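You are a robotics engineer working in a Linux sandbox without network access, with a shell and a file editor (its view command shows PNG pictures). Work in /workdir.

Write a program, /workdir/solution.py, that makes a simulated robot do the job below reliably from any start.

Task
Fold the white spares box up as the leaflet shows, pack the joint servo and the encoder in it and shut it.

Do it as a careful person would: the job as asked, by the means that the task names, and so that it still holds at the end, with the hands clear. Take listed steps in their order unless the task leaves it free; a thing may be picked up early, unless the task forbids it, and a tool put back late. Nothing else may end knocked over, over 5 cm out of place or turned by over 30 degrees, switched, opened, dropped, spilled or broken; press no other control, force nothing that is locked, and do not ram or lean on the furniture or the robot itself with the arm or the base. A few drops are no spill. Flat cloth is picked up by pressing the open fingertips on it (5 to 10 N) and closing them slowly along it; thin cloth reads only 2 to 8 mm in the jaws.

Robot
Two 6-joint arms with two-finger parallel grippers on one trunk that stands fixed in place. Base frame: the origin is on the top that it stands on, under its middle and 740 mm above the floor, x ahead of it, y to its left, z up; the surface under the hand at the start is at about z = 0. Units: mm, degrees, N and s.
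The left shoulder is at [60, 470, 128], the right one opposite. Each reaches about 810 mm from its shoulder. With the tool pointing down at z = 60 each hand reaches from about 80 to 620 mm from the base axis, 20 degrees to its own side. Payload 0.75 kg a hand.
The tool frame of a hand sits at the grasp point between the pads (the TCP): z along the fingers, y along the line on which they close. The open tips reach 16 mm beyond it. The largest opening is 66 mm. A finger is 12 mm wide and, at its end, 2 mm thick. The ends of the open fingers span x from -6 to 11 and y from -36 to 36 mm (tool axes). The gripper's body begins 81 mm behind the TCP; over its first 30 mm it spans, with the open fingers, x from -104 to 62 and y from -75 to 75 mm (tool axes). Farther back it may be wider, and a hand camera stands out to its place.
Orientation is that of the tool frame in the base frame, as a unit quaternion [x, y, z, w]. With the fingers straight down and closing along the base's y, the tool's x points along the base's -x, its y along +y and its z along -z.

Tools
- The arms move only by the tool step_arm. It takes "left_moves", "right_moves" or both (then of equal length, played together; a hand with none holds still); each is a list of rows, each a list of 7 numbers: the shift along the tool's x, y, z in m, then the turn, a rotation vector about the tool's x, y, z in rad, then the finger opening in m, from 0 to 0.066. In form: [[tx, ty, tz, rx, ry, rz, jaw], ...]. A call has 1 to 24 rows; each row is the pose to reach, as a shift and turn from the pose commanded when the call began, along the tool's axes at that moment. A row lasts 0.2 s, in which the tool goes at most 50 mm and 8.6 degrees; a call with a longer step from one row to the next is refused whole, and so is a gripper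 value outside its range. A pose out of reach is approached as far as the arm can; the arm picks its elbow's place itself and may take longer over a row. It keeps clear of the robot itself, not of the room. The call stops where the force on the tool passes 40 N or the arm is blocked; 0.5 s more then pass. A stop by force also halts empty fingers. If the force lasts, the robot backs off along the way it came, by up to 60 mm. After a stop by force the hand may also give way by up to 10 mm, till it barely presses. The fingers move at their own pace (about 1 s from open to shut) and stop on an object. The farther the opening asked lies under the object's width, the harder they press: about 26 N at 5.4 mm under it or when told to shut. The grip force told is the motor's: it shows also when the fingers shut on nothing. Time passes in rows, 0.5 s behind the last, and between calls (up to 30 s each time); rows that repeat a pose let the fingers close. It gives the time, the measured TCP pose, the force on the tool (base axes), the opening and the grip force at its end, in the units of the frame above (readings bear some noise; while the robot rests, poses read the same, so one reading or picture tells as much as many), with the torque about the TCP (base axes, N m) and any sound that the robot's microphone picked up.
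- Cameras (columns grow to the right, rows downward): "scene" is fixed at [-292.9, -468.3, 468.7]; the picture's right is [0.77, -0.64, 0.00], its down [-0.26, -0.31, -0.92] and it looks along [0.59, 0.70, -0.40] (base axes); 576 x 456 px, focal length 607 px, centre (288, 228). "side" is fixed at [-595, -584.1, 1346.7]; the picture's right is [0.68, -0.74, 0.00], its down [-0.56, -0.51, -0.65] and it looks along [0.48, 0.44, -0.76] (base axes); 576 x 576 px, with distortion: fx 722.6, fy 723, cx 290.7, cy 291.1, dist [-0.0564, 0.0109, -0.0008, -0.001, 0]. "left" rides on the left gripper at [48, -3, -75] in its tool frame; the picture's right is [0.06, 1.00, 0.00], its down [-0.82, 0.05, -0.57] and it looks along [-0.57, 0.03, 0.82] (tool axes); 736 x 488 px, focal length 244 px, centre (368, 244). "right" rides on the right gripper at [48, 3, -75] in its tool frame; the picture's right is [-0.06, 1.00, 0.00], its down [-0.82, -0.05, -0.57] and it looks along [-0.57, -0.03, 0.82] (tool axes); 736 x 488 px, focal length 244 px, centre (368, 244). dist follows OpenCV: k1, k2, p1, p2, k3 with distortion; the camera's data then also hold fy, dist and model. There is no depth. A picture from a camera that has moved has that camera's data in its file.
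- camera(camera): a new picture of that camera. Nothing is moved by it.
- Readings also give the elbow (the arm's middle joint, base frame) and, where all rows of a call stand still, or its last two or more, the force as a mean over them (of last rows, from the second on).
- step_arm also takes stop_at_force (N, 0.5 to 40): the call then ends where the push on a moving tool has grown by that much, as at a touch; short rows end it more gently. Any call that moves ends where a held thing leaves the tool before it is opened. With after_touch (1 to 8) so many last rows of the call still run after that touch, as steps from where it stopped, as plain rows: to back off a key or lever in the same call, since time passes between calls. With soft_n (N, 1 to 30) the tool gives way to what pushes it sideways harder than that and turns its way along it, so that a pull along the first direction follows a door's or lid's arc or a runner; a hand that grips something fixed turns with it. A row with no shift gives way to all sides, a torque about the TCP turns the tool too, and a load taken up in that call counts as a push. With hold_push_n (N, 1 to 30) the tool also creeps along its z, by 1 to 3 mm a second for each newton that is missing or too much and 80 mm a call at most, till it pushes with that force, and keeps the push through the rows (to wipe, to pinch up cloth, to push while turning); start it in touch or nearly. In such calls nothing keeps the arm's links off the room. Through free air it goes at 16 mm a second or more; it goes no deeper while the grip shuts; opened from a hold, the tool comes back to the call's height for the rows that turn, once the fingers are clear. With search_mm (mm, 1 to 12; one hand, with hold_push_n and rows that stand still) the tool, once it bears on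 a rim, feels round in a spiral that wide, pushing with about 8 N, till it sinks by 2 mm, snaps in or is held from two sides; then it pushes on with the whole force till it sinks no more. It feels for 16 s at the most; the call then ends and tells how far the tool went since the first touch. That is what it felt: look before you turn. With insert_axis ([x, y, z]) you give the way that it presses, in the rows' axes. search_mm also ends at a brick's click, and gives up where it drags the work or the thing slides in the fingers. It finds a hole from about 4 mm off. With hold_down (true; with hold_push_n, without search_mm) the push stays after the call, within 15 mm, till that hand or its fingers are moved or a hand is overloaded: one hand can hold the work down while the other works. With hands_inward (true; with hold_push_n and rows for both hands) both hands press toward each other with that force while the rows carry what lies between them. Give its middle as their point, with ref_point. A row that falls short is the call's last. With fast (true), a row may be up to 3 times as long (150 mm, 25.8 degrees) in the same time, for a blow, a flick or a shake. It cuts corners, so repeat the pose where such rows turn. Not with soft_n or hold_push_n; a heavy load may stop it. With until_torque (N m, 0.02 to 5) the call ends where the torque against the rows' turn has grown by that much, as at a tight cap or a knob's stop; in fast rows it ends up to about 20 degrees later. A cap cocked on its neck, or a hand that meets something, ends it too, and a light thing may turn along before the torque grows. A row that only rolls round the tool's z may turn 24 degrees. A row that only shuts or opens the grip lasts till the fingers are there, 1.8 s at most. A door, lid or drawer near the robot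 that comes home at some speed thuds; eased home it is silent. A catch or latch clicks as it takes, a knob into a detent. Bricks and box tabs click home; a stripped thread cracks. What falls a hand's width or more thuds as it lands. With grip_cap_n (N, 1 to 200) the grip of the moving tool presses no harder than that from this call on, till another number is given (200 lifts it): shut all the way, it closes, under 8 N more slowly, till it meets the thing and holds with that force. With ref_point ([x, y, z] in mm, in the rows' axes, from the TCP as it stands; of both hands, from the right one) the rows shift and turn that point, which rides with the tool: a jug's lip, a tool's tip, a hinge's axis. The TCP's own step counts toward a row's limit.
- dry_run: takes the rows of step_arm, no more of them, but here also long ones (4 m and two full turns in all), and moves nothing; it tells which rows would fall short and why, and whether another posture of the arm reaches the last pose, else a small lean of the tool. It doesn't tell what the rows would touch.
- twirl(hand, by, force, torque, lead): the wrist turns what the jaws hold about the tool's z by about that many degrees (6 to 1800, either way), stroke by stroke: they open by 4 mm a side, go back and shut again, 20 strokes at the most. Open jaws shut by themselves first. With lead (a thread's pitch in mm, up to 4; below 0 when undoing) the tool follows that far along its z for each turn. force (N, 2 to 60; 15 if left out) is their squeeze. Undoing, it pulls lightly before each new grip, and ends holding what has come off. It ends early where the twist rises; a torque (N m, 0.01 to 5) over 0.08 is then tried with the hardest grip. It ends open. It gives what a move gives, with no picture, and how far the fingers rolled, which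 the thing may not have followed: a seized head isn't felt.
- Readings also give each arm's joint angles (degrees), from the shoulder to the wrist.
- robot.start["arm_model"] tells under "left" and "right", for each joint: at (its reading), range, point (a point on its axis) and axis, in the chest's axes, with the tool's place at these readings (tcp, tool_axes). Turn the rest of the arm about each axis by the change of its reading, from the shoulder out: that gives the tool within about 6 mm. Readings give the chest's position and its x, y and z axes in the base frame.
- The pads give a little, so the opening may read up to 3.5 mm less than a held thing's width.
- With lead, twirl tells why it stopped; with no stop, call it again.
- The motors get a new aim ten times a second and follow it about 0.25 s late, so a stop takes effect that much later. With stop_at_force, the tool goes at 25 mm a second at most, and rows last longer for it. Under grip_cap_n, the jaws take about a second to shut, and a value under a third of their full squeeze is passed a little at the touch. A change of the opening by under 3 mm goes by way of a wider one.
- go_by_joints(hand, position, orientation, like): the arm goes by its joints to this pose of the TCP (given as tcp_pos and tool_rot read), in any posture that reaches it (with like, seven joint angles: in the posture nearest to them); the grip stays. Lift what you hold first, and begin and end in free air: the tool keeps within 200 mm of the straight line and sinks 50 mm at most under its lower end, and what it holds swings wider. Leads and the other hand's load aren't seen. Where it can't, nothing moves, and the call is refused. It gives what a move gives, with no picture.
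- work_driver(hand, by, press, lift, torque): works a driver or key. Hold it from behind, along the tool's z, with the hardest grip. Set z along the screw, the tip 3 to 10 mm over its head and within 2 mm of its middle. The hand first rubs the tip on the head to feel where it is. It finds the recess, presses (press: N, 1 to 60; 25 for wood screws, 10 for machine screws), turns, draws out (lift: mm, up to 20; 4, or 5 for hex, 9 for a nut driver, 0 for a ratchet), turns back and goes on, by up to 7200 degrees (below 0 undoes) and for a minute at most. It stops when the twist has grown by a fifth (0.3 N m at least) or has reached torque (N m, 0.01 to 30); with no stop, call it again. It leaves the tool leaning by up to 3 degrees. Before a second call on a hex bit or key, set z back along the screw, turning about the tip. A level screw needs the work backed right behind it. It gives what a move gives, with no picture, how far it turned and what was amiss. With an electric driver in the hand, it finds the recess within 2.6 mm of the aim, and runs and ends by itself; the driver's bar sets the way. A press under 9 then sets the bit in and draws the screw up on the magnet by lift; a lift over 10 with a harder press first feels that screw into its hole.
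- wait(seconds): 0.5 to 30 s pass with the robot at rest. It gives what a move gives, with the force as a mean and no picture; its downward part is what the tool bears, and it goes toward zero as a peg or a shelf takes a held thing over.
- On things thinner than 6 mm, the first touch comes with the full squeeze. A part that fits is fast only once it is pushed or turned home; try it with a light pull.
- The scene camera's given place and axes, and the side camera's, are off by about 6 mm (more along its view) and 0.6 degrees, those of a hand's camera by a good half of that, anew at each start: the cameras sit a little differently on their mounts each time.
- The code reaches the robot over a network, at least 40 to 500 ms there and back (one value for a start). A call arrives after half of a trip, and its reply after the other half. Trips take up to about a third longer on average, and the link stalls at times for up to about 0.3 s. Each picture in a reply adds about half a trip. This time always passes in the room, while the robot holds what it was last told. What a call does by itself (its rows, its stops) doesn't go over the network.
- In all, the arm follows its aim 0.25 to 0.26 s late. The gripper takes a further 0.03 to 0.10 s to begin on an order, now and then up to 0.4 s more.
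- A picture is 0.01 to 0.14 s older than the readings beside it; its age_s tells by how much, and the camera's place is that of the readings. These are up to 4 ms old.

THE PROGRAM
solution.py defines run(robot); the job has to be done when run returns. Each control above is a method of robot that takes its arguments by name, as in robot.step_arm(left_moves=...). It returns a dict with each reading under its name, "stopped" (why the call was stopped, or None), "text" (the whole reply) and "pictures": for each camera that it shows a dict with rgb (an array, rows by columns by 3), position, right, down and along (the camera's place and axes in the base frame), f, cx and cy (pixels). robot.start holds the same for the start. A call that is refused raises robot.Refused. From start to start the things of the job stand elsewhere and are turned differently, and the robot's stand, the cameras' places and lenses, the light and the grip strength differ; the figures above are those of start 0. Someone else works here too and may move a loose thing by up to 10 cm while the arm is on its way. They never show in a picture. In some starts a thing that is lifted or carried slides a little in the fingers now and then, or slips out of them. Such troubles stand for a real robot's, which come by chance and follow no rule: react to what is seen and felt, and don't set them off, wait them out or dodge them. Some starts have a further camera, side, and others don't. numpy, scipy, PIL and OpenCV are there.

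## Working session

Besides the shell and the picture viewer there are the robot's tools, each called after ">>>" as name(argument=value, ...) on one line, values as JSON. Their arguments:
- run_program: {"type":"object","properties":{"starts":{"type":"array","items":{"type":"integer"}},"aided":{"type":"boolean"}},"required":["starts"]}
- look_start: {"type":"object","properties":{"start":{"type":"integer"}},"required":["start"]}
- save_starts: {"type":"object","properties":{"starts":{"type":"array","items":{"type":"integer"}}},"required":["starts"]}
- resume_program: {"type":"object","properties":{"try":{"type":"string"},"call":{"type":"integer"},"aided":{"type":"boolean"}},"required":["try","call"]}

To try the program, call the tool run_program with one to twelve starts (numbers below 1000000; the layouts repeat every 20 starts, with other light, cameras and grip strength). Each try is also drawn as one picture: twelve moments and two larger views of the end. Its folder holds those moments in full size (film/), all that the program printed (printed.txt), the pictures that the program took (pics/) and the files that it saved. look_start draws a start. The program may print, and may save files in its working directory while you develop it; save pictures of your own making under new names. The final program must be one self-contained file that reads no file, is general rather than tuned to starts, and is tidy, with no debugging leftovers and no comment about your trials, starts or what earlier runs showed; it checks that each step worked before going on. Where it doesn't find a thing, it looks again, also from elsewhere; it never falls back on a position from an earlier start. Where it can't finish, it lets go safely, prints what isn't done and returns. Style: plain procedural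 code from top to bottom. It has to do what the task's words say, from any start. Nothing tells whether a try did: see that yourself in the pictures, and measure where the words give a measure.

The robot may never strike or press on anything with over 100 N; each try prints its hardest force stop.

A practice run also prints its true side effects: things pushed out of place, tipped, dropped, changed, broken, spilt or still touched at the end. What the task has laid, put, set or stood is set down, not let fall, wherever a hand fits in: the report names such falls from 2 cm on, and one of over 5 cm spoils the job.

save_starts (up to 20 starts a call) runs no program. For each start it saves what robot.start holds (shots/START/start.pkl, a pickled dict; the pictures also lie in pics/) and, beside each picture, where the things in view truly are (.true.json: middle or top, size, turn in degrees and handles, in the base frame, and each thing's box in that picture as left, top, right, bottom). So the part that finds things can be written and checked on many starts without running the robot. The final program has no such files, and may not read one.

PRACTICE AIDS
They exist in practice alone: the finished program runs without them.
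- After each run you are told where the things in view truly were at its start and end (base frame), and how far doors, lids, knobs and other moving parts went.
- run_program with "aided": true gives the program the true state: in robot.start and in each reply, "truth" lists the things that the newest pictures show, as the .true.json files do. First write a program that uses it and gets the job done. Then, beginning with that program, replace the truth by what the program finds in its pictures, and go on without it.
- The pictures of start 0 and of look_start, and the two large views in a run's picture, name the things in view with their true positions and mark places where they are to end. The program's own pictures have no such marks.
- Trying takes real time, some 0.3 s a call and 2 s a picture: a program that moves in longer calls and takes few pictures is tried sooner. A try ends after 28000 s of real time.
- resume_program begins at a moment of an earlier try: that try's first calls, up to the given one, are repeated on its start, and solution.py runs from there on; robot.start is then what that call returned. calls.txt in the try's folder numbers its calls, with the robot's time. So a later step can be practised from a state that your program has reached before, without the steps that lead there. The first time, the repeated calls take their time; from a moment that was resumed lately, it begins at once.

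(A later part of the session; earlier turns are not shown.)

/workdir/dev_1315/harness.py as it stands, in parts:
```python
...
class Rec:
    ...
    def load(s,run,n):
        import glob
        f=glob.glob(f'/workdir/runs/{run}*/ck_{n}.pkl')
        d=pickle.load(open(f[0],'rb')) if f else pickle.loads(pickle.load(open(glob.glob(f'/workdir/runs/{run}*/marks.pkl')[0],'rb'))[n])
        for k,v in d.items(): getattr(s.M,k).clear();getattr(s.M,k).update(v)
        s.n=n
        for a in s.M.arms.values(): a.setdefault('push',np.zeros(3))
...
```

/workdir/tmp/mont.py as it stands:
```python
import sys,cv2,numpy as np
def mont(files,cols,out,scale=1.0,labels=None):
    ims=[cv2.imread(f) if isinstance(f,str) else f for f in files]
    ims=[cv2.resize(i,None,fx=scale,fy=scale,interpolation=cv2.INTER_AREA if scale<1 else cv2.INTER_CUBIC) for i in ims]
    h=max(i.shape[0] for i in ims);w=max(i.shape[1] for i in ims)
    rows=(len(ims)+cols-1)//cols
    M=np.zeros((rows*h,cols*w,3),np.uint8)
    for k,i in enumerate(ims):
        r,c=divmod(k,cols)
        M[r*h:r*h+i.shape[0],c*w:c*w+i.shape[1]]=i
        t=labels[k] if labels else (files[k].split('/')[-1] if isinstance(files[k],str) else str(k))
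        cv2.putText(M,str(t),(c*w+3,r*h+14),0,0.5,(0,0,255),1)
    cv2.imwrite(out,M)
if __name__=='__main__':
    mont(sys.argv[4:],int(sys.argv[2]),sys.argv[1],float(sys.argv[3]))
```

```bash
cd /workdir; python - <<'E'
import glob,re,sys,json,os
sys.path.insert(0,'tmp')
for s in (500,501,504,510,511,515,516,518):
    d=glob.glob(f'runs/07[567]_start{s}')[0]
    calls=[l.split() for l in open(d+'/calls.txt')]
    kinds=[c[3] for c in calls]; ts=[float(c[1]) for c in calls]
    pics=sorted(glob.glob(d+'/pics/*.png'))
    cams=[i for i,k in enumerate(kinds) if k=='camera']
    # align the last pictures with the last camera calls
    m=dict(zip(cams[::-1],pics[::-1]))
    print('==',s,len(cams),len(pics))
    for i in cams:
        if kinds[i-1]!='camera' and (i+1>=len(kinds) or kinds[i+1]!='camera'):
            j=i+1
            while j<len(kinds) and kinds[j]!='camera': j+=1
            pos=''
            if i in m:
                J=json.load(open(m[i][:-4]+'.json')); pos=[round(v) for v in J['position']]
            print('  call',i+1,ts[i],os.path.basename(m.get(i,'-')),pos,[round(ts[k]-ts[k-1],1) for k in range(i+1,j)])
E
```

```text
== 500 122 126
  call 5 7.7 006_left.png [163, 355, 223] [2.7]
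  call 7 10.6 008_left.png [218, 227, 255] [2.7]
  call 9 13.4 011_left.png [97, 190, 220] [3.0]
  call 11 16.5 013_left.png [227, 198, 244] [2.6]
  call 13 19.2 016_left.png [148, 163, 260] [3.6, 3.4]
  call 16 26.3 020_right.png [212, -72, 218] [2.8]
  call 18 29.2 022_right.png [282, -24, 270] [2.8]
  call 20 32.1 025_right.png [96, 35, 223] [3.0]
  call 22 35.2 027_right.png [256, -62, 241] [2.6]
  call 24 37.9 030_right.png [183, -48, 277] [3.6, 1.8, 2.0]
  call 28 45.4 035_right.png [110, -183, 352] [1.7]
  call 30 47.2 037_right.png [182, -156, 337] [1.7]
  call 32 49.0 040_right.png [246, -134, 311] [3.9, 1.6]
  call 35 54.6 044_right.png [148, -110, 173] [1.5, 2.5, 2.4, 1.6, 3.3, 2.3, 3.0, 1.2, 1.8]
  call 45 74.3 057_right.png [111, -182, 353] [1.7]
  call 47 76.1 059_right.png [182, -154, 338] [1.7]
  call 49 77.9 061_right.png [245, -133, 310] [4.7]
  call 67 111.4 083_right.png [112, -180, 350] [1.7]
  call 69 113.2 086_right.png [182, -158, 335] [1.6]
  call 71 115.0 088_right.png [245, -134, 308] [4.3, 3.0, 2.0]
  call 75 124.4 093_right.png [442, -110, 169] [1.5, 2.4, 2.6, 1.7, 3.8, 3.6, 2.3, 3.0, 1.2, 1.8]
  call 86 148.4 108_right.png [108, -184, 352] [1.7]
  call 88 150.2 110_right.png [182, -156, 338] [1.7]
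  call 90 152.0 112_right.png [245, -135, 310] [2.8]
  call 92 154.9 114_right.png [172, -1, 345] [4.0]
  call 94 159.0 117_right.png [180, -116, 326] [4.1]
  call 96 163.2 119_right.png [150, -283, 338] [3.3]
  call 98 166.6 121_right.png [269, -239, 315] [3.3]
  call 100 170.1 124_right.png [129, -268, 328] [4.7]
  call 127 220.5 155_left.png [199, 314, 214] [2.8]
  call 129 223.4 157_left.png [265, 150, 249] [2.8]
  call 131 226.3 160_left.png [101, 104, 217] [2.9]
  call 133 229.3 162_left.png [220, 110, 233] [2.6]
  call 135 232.0 164_left.png [169, 97, 260] [3.5, 3.5]
  call 138 239.1 168_right.png [190, -163, 226] [2.9]
  call 140 242.1 170_right.png [262, -92, 270] [2.8]
  call 142 245.0 172_right.png [92, -58, 229] [3.0]
  call 144 248.1 174_right.png [234, -159, 258] [2.6]
  call 146 250.8 176_right.png [180, -55, 280] [3.6, 4.5]
  call 352 772.3 403_right.png [71, -206, 177] [1.5, 2.4, 2.4, 1.7, 3.2, 3.0, 2.6, 3.1, 3.6]
  call 370 807.8 422_right.png [-11, -173, 178] [1.5, 2.5, 2.4, 1.7, 2.2, 2.0, 1.8, 3.9, 3.6, 0.8, 0.9, 1.3]
  call 391 844.7 443_right.png [184, -55, 180] [1.7, 1.2, 2.6]
  call 395 850.4 448_right.png [112, -180, 353] [1.6]
  call 397 852.1 450_right.png [182, -155, 338] [1.7]
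  call 399 853.9 452_right.png [244, -136, 312] [3.2, 1.9]
  call 402 859.1 455_right.png [13, -166, 177] [1.7, 2.4, 2.5, 1.6, 2.8, 3.0, 2.7, 3.0, 3.7]
== 501 107 111
  call 5 8.2 006_left.png [163, 357, 224] [3.0]
  call 7 11.5 008_left.png [190, 253, 255] [3.0]
  call 9 14.8 011_left.png [98, 217, 221] [3.2]
  call 11 18.3 013_left.png [204, 227, 243] [2.8]
  call 13 21.4 016_left.png [148, 190, 261] [3.8, 3.6]
  call 16 29.1 020_right.png [189, -44, 219] [3.1]
  call 18 32.4 022_right.png [264, -16, 262] [3.1]
  call 20 35.8 025_right.png [98, 42, 220] [3.2]
  call 22 39.3 027_right.png [238, -32, 242] [2.9]
  call 24 42.5 030_right.png [183, -54, 276] [3.8, 2.2, 2.2]
  call 28 51.0 035_right.png [112, -189, 347] [1.9]
  call 30 53.2 037_right.png [183, -163, 332] [1.9]
  call 32 55.4 040_right.png [248, -141, 308] [3.9, 1.8]
  call 35 61.4 044_right.png [79, -212, 172] [1.6, 2.6, 2.6, 1.8, 2.6, 2.4, 3.2, 1.3, 2.0]
  call 45 81.8 057_right.png [112, -190, 347] [1.9]
  call 47 84.0 059_right.png [183, -163, 333] [1.9]
  call 49 86.2 061_right.png [248, -141, 308] [4.7, 1.8]
  call 52 93.0 065_right.png [323, -182, 170] [2.1, 2.6, 2.6, 1.8, 4.7, 2.4, 3.4, 1.4, 2.0]
  call 62 116.3 078_right.png [111, -189, 347] [1.9]
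  call 64 118.5 080_right.png [183, -163, 332] [1.9]
  call 66 120.7 083_right.png [247, -142, 308] [3.3]
  call 68 124.2 085_right.png [172, -6, 339] [4.4]
  call 70 128.8 088_right.png [189, -117, 324] [4.4]
  call 72 133.5 090_right.png [152, -289, 334] [3.6]
  call 74 137.4 093_right.png [274, -245, 315] [3.6]
  call 76 141.3 095_right.png [139, -272, 325] [5.1]
  call 103 200.1 127_left.png [189, 313, 216] [3.1]
  call 105 203.4 130_left.png [258, 151, 256] [3.1]
  call 107 206.8 132_left.png [100, 105, 220] [3.2]
  call 109 210.3 134_left.png [219, 107, 241] [2.8]
  call 111 213.4 136_left.png [173, 110, 266] [3.8, 3.6]
  call 114 221.1 140_right.png [191, -167, 222] [3.0]
  call 116 224.4 142_right.png [260, -98, 264] [3.0]
  call 118 227.7 144_right.png [96, -62, 225] [3.2]
  call 120 231.2 147_right.png [221, -163, 253] [2.8]
  call 122 234.3 149_right.png [175, -63, 280] [3.8, 5.1]
  call 333 807.1 382_right.png [71, -216, 172] [1.7, 2.5, 2.6, 2.8, 1.2, 1.8, 3.9, 3.9, 0.9, 1.0, 1.4]
  call 353 844.3 403_right.png [86, -231, 172] [1.7, 2.6, 2.6, 1.8, 3.4, 3.1, 2.8, 3.2, 3.8]
  call 371 883.0 422_right.png [-6, -181, 173] [1.8, 2.5, 2.6, 1.8, 3.4, 3.2, 2.8, 3.1, 3.9]
== 504 102 106
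  call 5 7.8 006_left.png [167, 362, 220] [2.9]
  call 7 10.8 008_left.png [220, 212, 256] [2.8]
  call 9 13.7 011_left.png [97, 167, 221] [3.2]
  call 11 17.1 013_left.png [165, 170, 243] [2.6]
  call 13 19.8 016_left.png [155, 150, 264] [3.6, 3.4]
  call 16 27.0 020_right.png [155, -102, 218] [2.8]
  call 18 29.9 022_right.png [197, -29, 255] [2.8]
  call 20 32.8 025_right.png [96, 5, 222] [3.0]
  call 22 35.9 027_right.png [155, -96, 242] [2.6]
  call 24 38.7 030_right.png [180, -49, 276] [3.6, 2.5, 2.0]
  call 28 47.0 035_right.png [114, -195, 338] [1.7]
  call 30 48.8 037_right.png [185, -170, 324] [1.7]
  call 32 50.6 040_right.png [250, -150, 298] [3.9, 1.7]
  call 35 56.3 044_right.png [108, -162, 168] [1.5, 2.4, 2.9, 1.6, 4.3, 1.2, 2.1]
  call 43 72.5 054_right.png [115, -195, 339] [1.7]
  call 45 74.3 057_right.png [187, -171, 324] [1.7]
  call 47 76.1 059_right.png [251, -148, 299] [6.3, 1.9]
  call 50 84.5 063_right.png [390, -173, 163] [1.5, 2.5, 2.4, 1.6, 3.3, 3.2, 2.3, 3.0, 1.3, 1.8]
  call 61 107.6 078_right.png [115, -195, 338] [1.7]
  call 63 109.4 080_right.png [186, -171, 323] [1.7]
  call 65 111.2 082_right.png [252, -150, 299] [3.8, 1.8]
  call 68 116.9 086_right.png [26, -145, 166] [1.5, 2.4, 2.5, 1.6, 2.1, 2.3, 3.1, 1.2, 1.8]
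  call 78 135.6 098_right.png [114, -196, 338] [1.6]
  call 80 137.4 100_right.png [186, -170, 322] [1.7]
  call 82 139.2 102_right.png [251, -150, 298] [2.9]
  call 84 142.2 105_right.png [180, -12, 331] [4.0]
  call 86 146.4 107_right.png [192, -128, 320] [4.2]
  call 88 150.7 110_right.png [150, -297, 328] [3.5]
  call 90 154.3 112_right.png [273, -253, 309] [3.5]
  call 92 158.0 114_right.png [138, -282, 322] [4.9]
  call 110 192.7 136_left.png [188, 313, 218] [2.8]
  call 112 195.7 138_left.png [254, 151, 256] [2.8]
  call 114 198.6 140_left.png [95, 105, 220] [3.0]
  call 116 201.8 142_left.png [213, 108, 242] [2.6]
  call 118 204.5 145_left.png [166, 105, 265] [3.6, 3.5]
  call 121 211.7 148_right.png [188, -173, 215] [2.8]
  call 123 214.6 150_right.png [258, -101, 258] [2.8]
  call 125 217.6 153_right.png [103, -66, 218] [3.0]
  call 127 220.7 155_right.png [214, -166, 243] [2.6]
  call 129 223.5 157_right.png [182, -76, 269] [3.6, 4.7]
  call 335 754.8 385_right.png [70, -225, 166] [1.5, 2.4, 2.5, 1.6, 3.3, 3.0, 2.7, 3.0, 3.7]
  call 353 790.7 404_right.png [-2, -188, 165] [1.5, 2.4, 2.6, 1.7, 3.0, 3.1, 2.7, 3.1, 3.7]
== 510 99 103
  call 5 8.2 006_left.png [163, 356, 223] [2.9]
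  call 7 11.4 008_left.png [228, 226, 255] [3.2]
  call 9 14.8 011_left.png [97, 185, 220] [3.1]
  call 11 18.1 013_left.png [229, 191, 243] [2.8]
  call 13 21.2 016_left.png [149, 162, 259] [3.8, 3.5]
  call 16 28.8 020_right.png [209, -79, 218] [3.0]
  call 18 32.0 022_right.png [281, -31, 263] [2.9]
  call 20 35.2 025_right.png [97, 26, 223] [3.1]
  call 22 38.5 027_right.png [253, -71, 242] [2.7]
  call 24 41.5 030_right.png [183, -41, 279] [3.7, 2.3, 2.1]
  call 28 49.8 035_right.png [113, -193, 343] [1.9]
  call 30 51.9 037_right.png [185, -166, 329] [1.9]
  call 32 54.0 040_right.png [250, -146, 304] [5.0, 3.6, 1.7]
  call 36 64.5 046_right.png [353, -111, 166] [1.7, 2.6, 2.5, 1.7, 4.0, 3.9, 2.5, 3.1, 1.4, 2.0]
  call 47 90.1 061_right.png [113, -194, 343] [1.9]
  call 49 92.2 063_right.png [185, -168, 328] [2.0]
  call 51 94.4 065_right.png [249, -146, 305] [4.1, 1.7]
  call 54 100.4 069_right.png [86, -84, 170] [1.7, 2.5, 2.6, 1.8, 2.7, 2.3, 3.2, 1.4, 2.0]
  call 64 120.9 082_right.png [112, -194, 343] [1.8]
  call 66 123.0 084_right.png [185, -167, 330] [1.8]
  call 68 125.1 086_right.png [250, -145, 304] [5.0]
  call 86 162.8 108_left.png [192, 313, 215] [3.0]
  call 88 166.0 111_left.png [258, 151, 251] [2.9]
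  call 90 169.2 113_left.png [98, 104, 218] [3.1]
  call 92 172.6 115_left.png [219, 108, 237] [2.8]
  call 94 175.7 118_left.png [167, 103, 264] [3.7, 3.6]
  call 97 183.2 121_right.png [196, -169, 219] [3.0]
  call 99 186.4 124_right.png [266, -98, 259] [3.1]
  call 101 189.7 126_right.png [97, -64, 222] [3.1]
  call 103 193.1 128_right.png [224, -165, 247] [2.7]
  call 105 196.1 130_right.png [178, -64, 276] [3.7, 4.9]
  call 311 751.4 360_right.png [-5, -184, 170] [1.6, 2.6, 2.9, 1.8, 4.4, 3.8]
  call 326 782.1 376_right.png [-5, -183, 171] [2.5, 2.4]
  call 329 787.2 379_right.png [-65, -275, 147] [1.7, 2.5, 2.6, 1.8, 4.8, 3.1, 2.8, 3.1, 4.0]
  call 347 826.7 398_right.png [73, -221, 170] [1.7, 2.6, 2.5, 1.7, 3.0, 3.1, 2.7, 3.2, 3.8]
== 511 93 97
  call 5 8.4 006_left.png [164, 294, 218] [2.9]
  call 7 11.6 008_left.png [247, 135, 256] [2.9]
  call 9 14.7 011_left.png [97, 93, 222] [3.1]
  call 11 18.0 013_left.png [239, 97, 242] [2.8]
  call 13 21.0 016_left.png [168, 103, 271] [3.8, 3.5]
  call 16 28.5 020_right.png [219, -175, 217] [3.0]
  call 18 31.7 022_right.png [294, -101, 256] [2.9]
  call 20 34.8 025_right.png [99, -69, 221] [3.2]
  call 22 38.2 027_right.png [258, -168, 242] [2.7]
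  call 24 41.2 030_right.png [183, -46, 271] [3.8, 2.3, 1.9]
  call 28 49.5 035_right.png [116, -185, 332] [1.9]
  call 30 51.6 037_right.png [190, -159, 318] [1.9]
  call 32 53.7 040_right.png [251, -136, 296] [4.4, 1.8]
  call 35 60.1 044_right.png [134, -252, 166] [1.7, 2.5, 2.9, 1.7, 4.3, 1.3, 3.0]
  call 43 77.7 054_right.png [116, -185, 332] [1.8]
  call 45 79.8 057_right.png [188, -158, 320] [1.9]
  call 47 81.9 059_right.png [251, -135, 297] [5.0]
  call 65 117.5 081_left.png [186, 310, 219] [2.9]
  call 67 120.6 084_left.png [261, 149, 258] [3.0]
  call 69 123.8 086_left.png [102, 103, 222] [3.1]
  call 71 127.1 089_left.png [227, 105, 244] [2.8]
  call 73 130.1 091_left.png [173, 104, 265] [3.8, 3.5]
  call 76 137.6 095_right.png [198, -171, 214] [3.0]
  call 78 140.8 097_right.png [263, -95, 250] [2.9]
  call 80 143.9 100_right.png [94, -59, 218] [3.2]
  call 82 147.3 102_right.png [226, -164, 236] [2.8]
  call 84 150.3 104_right.png [178, -52, 269] [3.8, 5.4]
  call 306 743.2 354_right.png [56, -245, 163] [1.6, 2.6, 2.5, 1.7, 3.6, 3.1, 2.8, 3.2, 3.8]
  call 324 782.9 373_right.png [441, -168, 164] [1.6, 2.5, 2.5, 1.8, 4.5, 3.2, 2.7, 3.2, 3.7]
== 515 98 102
  call 5 8.0 006_left.png [155, 285, 219] [2.8]
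  call 7 10.8 008_left.png [226, 126, 254] [2.8]
  call 9 13.7 011_left.png [96, 83, 222] [3.0]
  call 11 16.8 013_left.png [212, 86, 243] [2.5]
  call 13 19.4 016_left.png [171, 99, 272] [3.5, 3.5]
  call 16 26.4 020_right.png [191, -186, 218] [2.8]
  call 18 29.3 022_right.png [265, -113, 255] [2.7]
  call 20 32.1 025_right.png [96, -79, 220] [3.0]
  call 22 35.1 027_right.png [227, -180, 243] [2.6]
  call 24 37.8 030_right.png [174, -73, 274] [3.5, 1.7, 2.0]
  call 28 45.1 035_right.png [114, -189, 338] [1.6]
  call 30 46.8 037_right.png [184, -163, 326] [1.7]
  call 32 48.6 040_right.png [250, -140, 303] [4.1, 1.6]
  call 35 54.4 044_right.png [212, -162, 167] [1.5, 2.4, 2.4, 1.6, 3.2, 2.2, 3.0, 1.2, 1.8]
  call 45 73.8 057_right.png [112, -189, 337] [1.6]
  call 47 75.5 059_right.png [184, -162, 325] [1.8]
  call 49 77.3 061_right.png [248, -139, 303] [4.9]
  call 67 110.6 084_left.png [183, 310, 219] [2.8]
  call 69 113.5 086_left.png [253, 149, 256] [2.8]
  call 71 116.3 088_left.png [97, 104, 224] [3.0]
  call 73 119.4 091_left.png [214, 105, 244] [2.5]
  call 75 122.0 093_left.png [165, 106, 268] [3.5, 3.4]
  call 78 129.0 097_right.png [190, -168, 218] [2.8]
  call 80 131.8 099_right.png [255, -96, 255] [2.8]
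  call 82 134.7 101_right.png [93, -62, 221] [3.0]
  call 84 137.8 104_right.png [217, -164, 240] [2.5]
  call 86 140.4 106_right.png [172, -62, 275] [3.6, 4.8]
  call 292 661.6 339_right.png [55, -219, 166] [1.4, 2.4, 2.5, 1.6, 3.4, 3.0, 2.6, 3.0, 3.6]
  call 311 701.1 359_right.png [424, -187, 168] [1.5, 2.4, 2.8, 1.6, 4.2, 3.6]
  call 326 731.8 375_right.png [420, -205, 168] [2.0, 1.2, 5.4]
  call 330 740.5 379_right.png [112, -189, 337] [1.6]
  call 332 742.2 381_right.png [183, -162, 325] [1.8]
  call 334 744.1 383_right.png [248, -139, 302] [4.0, 3.5, 2.6]
  call 338 754.3 387_right.png [511, -178, 168] [1.4, 2.4, 2.4, 1.6, 3.7, 3.3, 3.0, 2.7, 3.0, 3.6]
== 516 102 106
  call 5 7.8 006_left.png [238, 368, 218] [2.8]
  call 7 10.7 008_left.png [281, 212, 255] [2.8]
  call 9 13.7 011_left.png [97, 171, 222] [3.0]
  call 11 16.8 013_left.png [199, 178, 244] [2.6]
  call 13 19.5 016_left.png [170, 148, 260] [3.6, 3.5]
  call 16 26.7 020_right.png [164, -93, 220] [2.8]
  call 18 29.6 022_right.png [219, -18, 257] [2.9]
  call 20 32.6 025_right.png [97, 14, 221] [3.0]
  call 22 35.7 027_right.png [176, -83, 242] [2.6]
  call 24 38.5 030_right.png [180, -48, 277] [3.6, 2.0, 2.0]
  call 28 46.2 035_right.png [115, -186, 338] [1.7]
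  call 30 48.0 037_right.png [185, -159, 325] [1.7]
  call 32 49.9 040_right.png [251, -139, 302] [3.5, 1.6]
  call 35 55.1 044_right.png [142, -129, 166] [1.5, 2.4, 2.5, 1.6, 2.6, 2.2, 3.0, 1.3, 1.8]
  call 45 74.2 057_right.png [114, -186, 336] [1.6]
  call 47 76.0 059_right.png [187, -159, 325] [1.7]
  call 49 77.8 061_right.png [250, -137, 303] [4.8]
  call 76 130.4 095_left.png [195, 310, 219] [2.8]
  call 78 133.3 097_left.png [261, 151, 257] [2.8]
  call 80 136.2 100_left.png [97, 105, 222] [3.0]
  call 82 139.3 102_left.png [218, 107, 246] [2.6]
  call 84 142.1 104_left.png [167, 103, 268] [3.6, 3.4]
  call 87 149.2 108_right.png [189, -166, 217] [2.8]
  call 89 152.1 110_right.png [256, -92, 255] [2.8]
  call 91 155.1 113_right.png [97, -57, 221] [3.0]
  call 93 158.2 115_right.png [220, -160, 243] [2.6]
  call 95 160.9 117_right.png [180, -60, 275] [3.6, 4.7]
  call 301 694.7 349_right.png [73, -213, 165] [1.5, 2.5, 2.8, 1.7, 4.2, 3.7]
  call 316 723.3 365_right.png [74, -214, 166] [1.7, 1.2, 1.7]
  call 320 728.0 369_right.png [113, -184, 338] [1.7]
  call 322 729.8 371_right.png [185, -159, 326] [1.7]
  call 324 731.6 373_right.png [249, -137, 304] [3.4, 2.0]
  call 327 737.3 376_right.png [0, -231, 166] [1.4, 2.5, 2.4, 1.6, 4.1, 3.0, 2.7, 3.0, 3.7]
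  call 345 774.4 395_right.png [359, -196, 166] [1.7, 2.4, 2.6, 1.6, 3.7, 3.1, 2.6, 3.0, 3.7]
== 518 98 102
  call 5 8.4 006_left.png [163, 357, 223] [3.0]
  call 7 11.7 008_left.png [219, 213, 255] [2.9]
  call 9 14.9 011_left.png [98, 176, 221] [3.2]
  call 11 18.4 013_left.png [228, 184, 243] [2.7]
  call 13 21.3 016_left.png [154, 152, 262] [3.8, 3.6]
  call 16 28.9 020_right.png [210, -86, 218] [3.0]
  call 18 32.2 022_right.png [285, -34, 256] [3.0]
  call 20 35.4 025_right.png [97, 18, 221] [3.2]
  call 22 38.8 027_right.png [258, -77, 243] [2.8]
  call 24 41.8 030_right.png [183, -48, 276] [3.9, 2.1, 1.9]
  call 28 49.9 035_right.png [118, -185, 337] [1.9]
  call 30 52.0 037_right.png [192, -159, 325] [1.9]
  call 32 54.1 040_right.png [254, -138, 304] [3.7, 1.7]
  call 35 59.7 044_right.png [213, -96, 166] [1.7, 2.6, 2.5, 1.8, 3.1, 2.3, 3.2, 1.4, 1.9]
  call 45 80.4 057_right.png [117, -185, 337] [1.9]
  call 47 82.5 059_right.png [191, -157, 326] [1.9]
  call 49 84.8 061_right.png [254, -136, 304] [5.0]
  call 76 141.3 096_left.png [198, 304, 218] [3.0]
  call 78 144.5 098_left.png [262, 142, 254] [3.0]
  call 80 147.8 101_left.png [97, 96, 223] [3.2]
  call 82 151.2 103_left.png [227, 99, 244] [2.9]
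  call 84 154.3 105_left.png [171, 95, 270] [3.8, 3.6]
  call 87 162.0 109_right.png [196, -167, 219] [3.0]
  call 89 165.2 111_right.png [262, -93, 255] [3.0]
  call 91 168.4 114_right.png [97, -57, 224] [3.2]
  call 93 171.8 116_right.png [227, -162, 243] [2.8]
  call 95 174.8 118_right.png [184, -61, 277] [3.8, 4.8]
  call 301 731.5 350_right.png [76, -213, 168] [1.6, 2.6, 2.5, 1.8, 3.4, 3.2, 2.7, 3.2, 3.9]
  call 319 769.8 369_right.png [400, -133, 147] [1.7, 2.5, 3.1, 1.7, 4.3, 3.8]
  call 335 805.9 386_right.png [471, -15, 171] [1.7, 2.7, 2.5, 1.8, 4.4, 4.4, 3.1, 2.8, 3.1, 4.0]
```

```bash
cd /workdir; python - <<'E'
import glob,sys
sys.path.insert(0,'tmp')
from mont import mont
L=[(500,'422'),(500,'455'),(501,'382'),(501,'403'),(510,'360'),(510,'376'),(515,'359'),(515,'375'),(516,'349'),(516,'365'),(504,'037'),(504,'057'),(511,'037'),(511,'057'),(518,'369'),(518,'386')]
fs=[glob.glob(f'runs/07[567]_start{s}/pics/{n}_right.png')[0] for s,n in L]
mont(fs,4,'tmp/regrasps.png',0.62,[f'{s} {n}' for s,n in L])
E
```

```text
(no output)
```

View /workdir/tmp/regrasps.png

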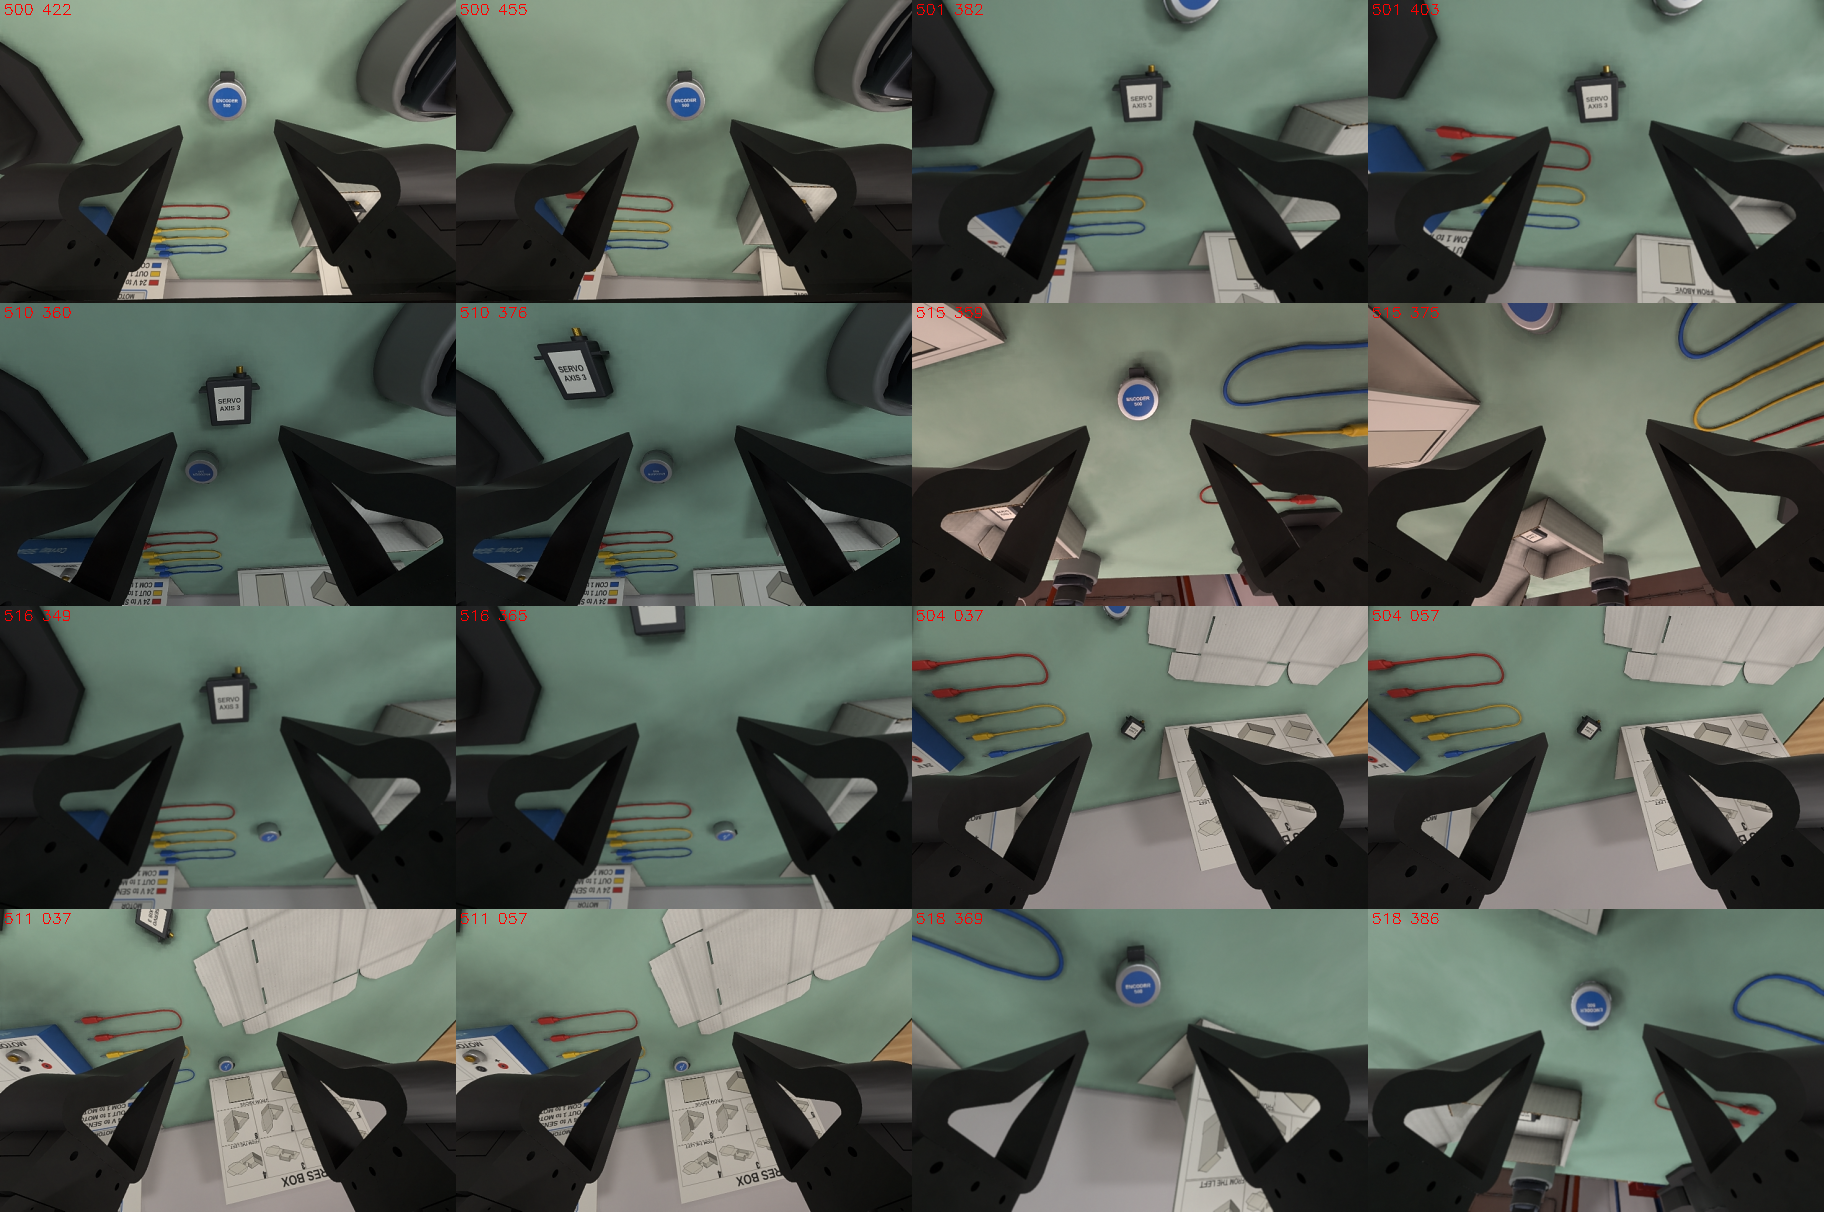

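```bash
cd /workdir; for d in runs/07[567]_start5*; do cmp solution.py $d/solution.py || echo DIFF $d; done; echo compared $(ls -d runs/07[567]_start5* | wc -l); python -c "import ast;ast.parse(open('solution.py').read());print('parses')"; grep -n "^\s*#" solution.py | grep -v -- "-----"; sed -n 1,9p solution.py; tail -75 solution.py
```

```text
compared 20
parses
26:# In the tool's frame: the middle between the fingertips, and the corners of the open fingers, the gripper and its cameras.
31:# The six joints that move, of the seven that are read, and their stiffness in N m a radian.
282:        # A stop makes both arms take the place where they were as their command.
283:        # If the stop only tells that something has left the fingers, the path goes on; its caller checks the grip.
323:# Each panel: its parent, a point on its crease, the crease's direction and its outline as it lies flat.
746:# A part's patch: its colour, least width and greatest length, the share of its rectangle that it fills, and the colour around it.
749:# What tells how a part is turned: a colour, its weight, and the ranges in x (on both sides) and y where it shows.
924:    # A part that shows no label may have tumbled over. Then two pictures must agree on it, near where it last was.
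948:# Where the box is folded, and the height of its walls.
1041:    # A hand that leans farther than this would meet the box's wall.
1315:        # A strip that is curled already is taken from above.
1337:    # The pads pull down as they let go, so that the tabs catch in their slots before the inner wall springs back.
1360:    # Tabs that are home already don't click again; then two goes that ended with a press have to do.
1462:    # The right hand keeps the box from sliding while the left stands the back wall up and lowers the lid.
1470:    # A fingertip on the flap's face bends it in, and keeps it so till its edge is behind the front wall.
1476:    # The lid has no stop, so it is pressed down to a height, not with a force.
1487:# The angles between which a panel has to rest by itself for the next fold to pass it.
1515:# Each step: its words, its moves, how the folds may stand afterward, and the test that it is done.
"""Folds the white spares box as its leaflet shows, packs the joint servo and the encoder in it and shuts it.

Both hands first look at the flat blank, which tells how far their readings are off. The blank is slid to a place
that both reach, and folded panel by panel. Card springs back, so each crease is bent past its final angle. After each
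step a jointed model of the box is fitted to new pictures, and a step that did not work is taken again.

Units are mm, degrees and N. The box's frame lies on the table under the middle of its floor, with x toward its right
side and y toward its lid. A waypoint is (place of the fingertips, turn of the tool, opening, speed, push).
"""
    return {f"{side} side": 93, f"{side} front ear": -37, f"{side} back ear": -37}


def both(name, degrees):
    return {f"{side} {name}": degrees for side in HANDS}


# Each step: its words, its moves, how the folds may stand afterward, and the test that it is done.
STEPS = [
    ("fold the right side up", fold_side, ["right side"], [side_up("right")], lambda: between(goals_of("right side"))),
    ("fold the left side up", fold_side, ["left side"], [side_up("left")], lambda: between(goals_of("left side"))),
    ("fold the back ears in", fold_ears, ["back"], [both("back ear", 85) | both("side", 91)],
     lambda: between(goals_of("back ear"))),
    ("fold the front ears in", fold_ears, ["front"], [both("front ear", 90)], lambda: between(goals_of("front ear"))),
    ("roll the front wall over", fold_front_wall, [],
     [TRAY] + [dict(zip(TRAY, folds)) for folds in ((37, 11, 44), (50, 54, 45), (25, 30, 35))],
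     lambda: state.get("latched") and angle("front wall") > 80),
    ("crease the back wall", crease_back_wall, [], [{"floor": 0, "back wall": 15, "lid": 0}], lambda: angle("back wall") > 7),
    ("raise the back wall", raise_back_wall, [], [{"floor": 0, "back wall": 40, "lid": 5}], lambda: angle("back wall") > 30),
    ("fold the wings in", fold_wings, [], [both("lid wing", 88) | {"lid flap": -3}], lambda: between(goals_of("wing"))),
    ("fold the flap in", fold_flap, [], [{"lid flap": 43, "back wall": 37}], lambda: angle("lid flap") > 30),
    ("pack the servo", pack, [], [], lambda: is_packed("servo")),
    ("pack the encoder", pack, [], [], lambda: is_packed("servo") and is_packed("encoder")),
    ("shut the lid", shut_lid, [],
     [{"floor": 0, "back wall": 87.5, "lid": 92.5, "lid flap": 87}, {"back wall": 55, "lid": 50, "lid flap": 55}],
     lambda: state["gape"] <= 5 and min(angle("lid flap"), angle("left lid wing"), angle("right lid wing")) > 40),
]


def work_through(robot):
    """Takes the steps in their order, each up to five times, till new pictures show it done."""
    for words, action, arguments, outcomes, done in STEPS:
        for attempt in range(6):
            if done():
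                break
            if attempt == 5:
                raise Trouble(f"could not {words}")
            if attempt:
                print(f"trying again to {words}")
            bring_to_work_place(robot, 14)
            try:
                action(robot, *arguments)
            except Trouble as trouble:
                print(f"while trying to {words}:", trouble)
                back_off(robot)
            look_at_all(robot, *outcomes)
        state["left to do"].remove(words)


def set_out(robot):
    """Finds the blank and the parts, clears the way and brings the blank to the work place."""
    anchor(robot)
    locate_blank(robot)
    calibrate_on_blank(robot)
    make_room(robot)
    look(robot)
    bring_to_work_place(robot, 7)
    calibrate_on_blank(robot)
    look_at_all(robot)


def run(robot):
    set_up_arms(robot.start)
    items.clear()
    box.update(angles={}, loose=set())
    state.clear()
    state.update({"groups": [], "failed grasps": [], "left to do": [step[0] for step in STEPS]})
    try:
        set_out(robot)
        work_through(robot)
    except (Trouble, robot.Refused) as trouble:
        back_off(robot)
        print(f"Gave up: {trouble}. Not done: {', '.join(state['left to do'])}.")
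    else:
        print("The box is folded, packed and shut.")
```

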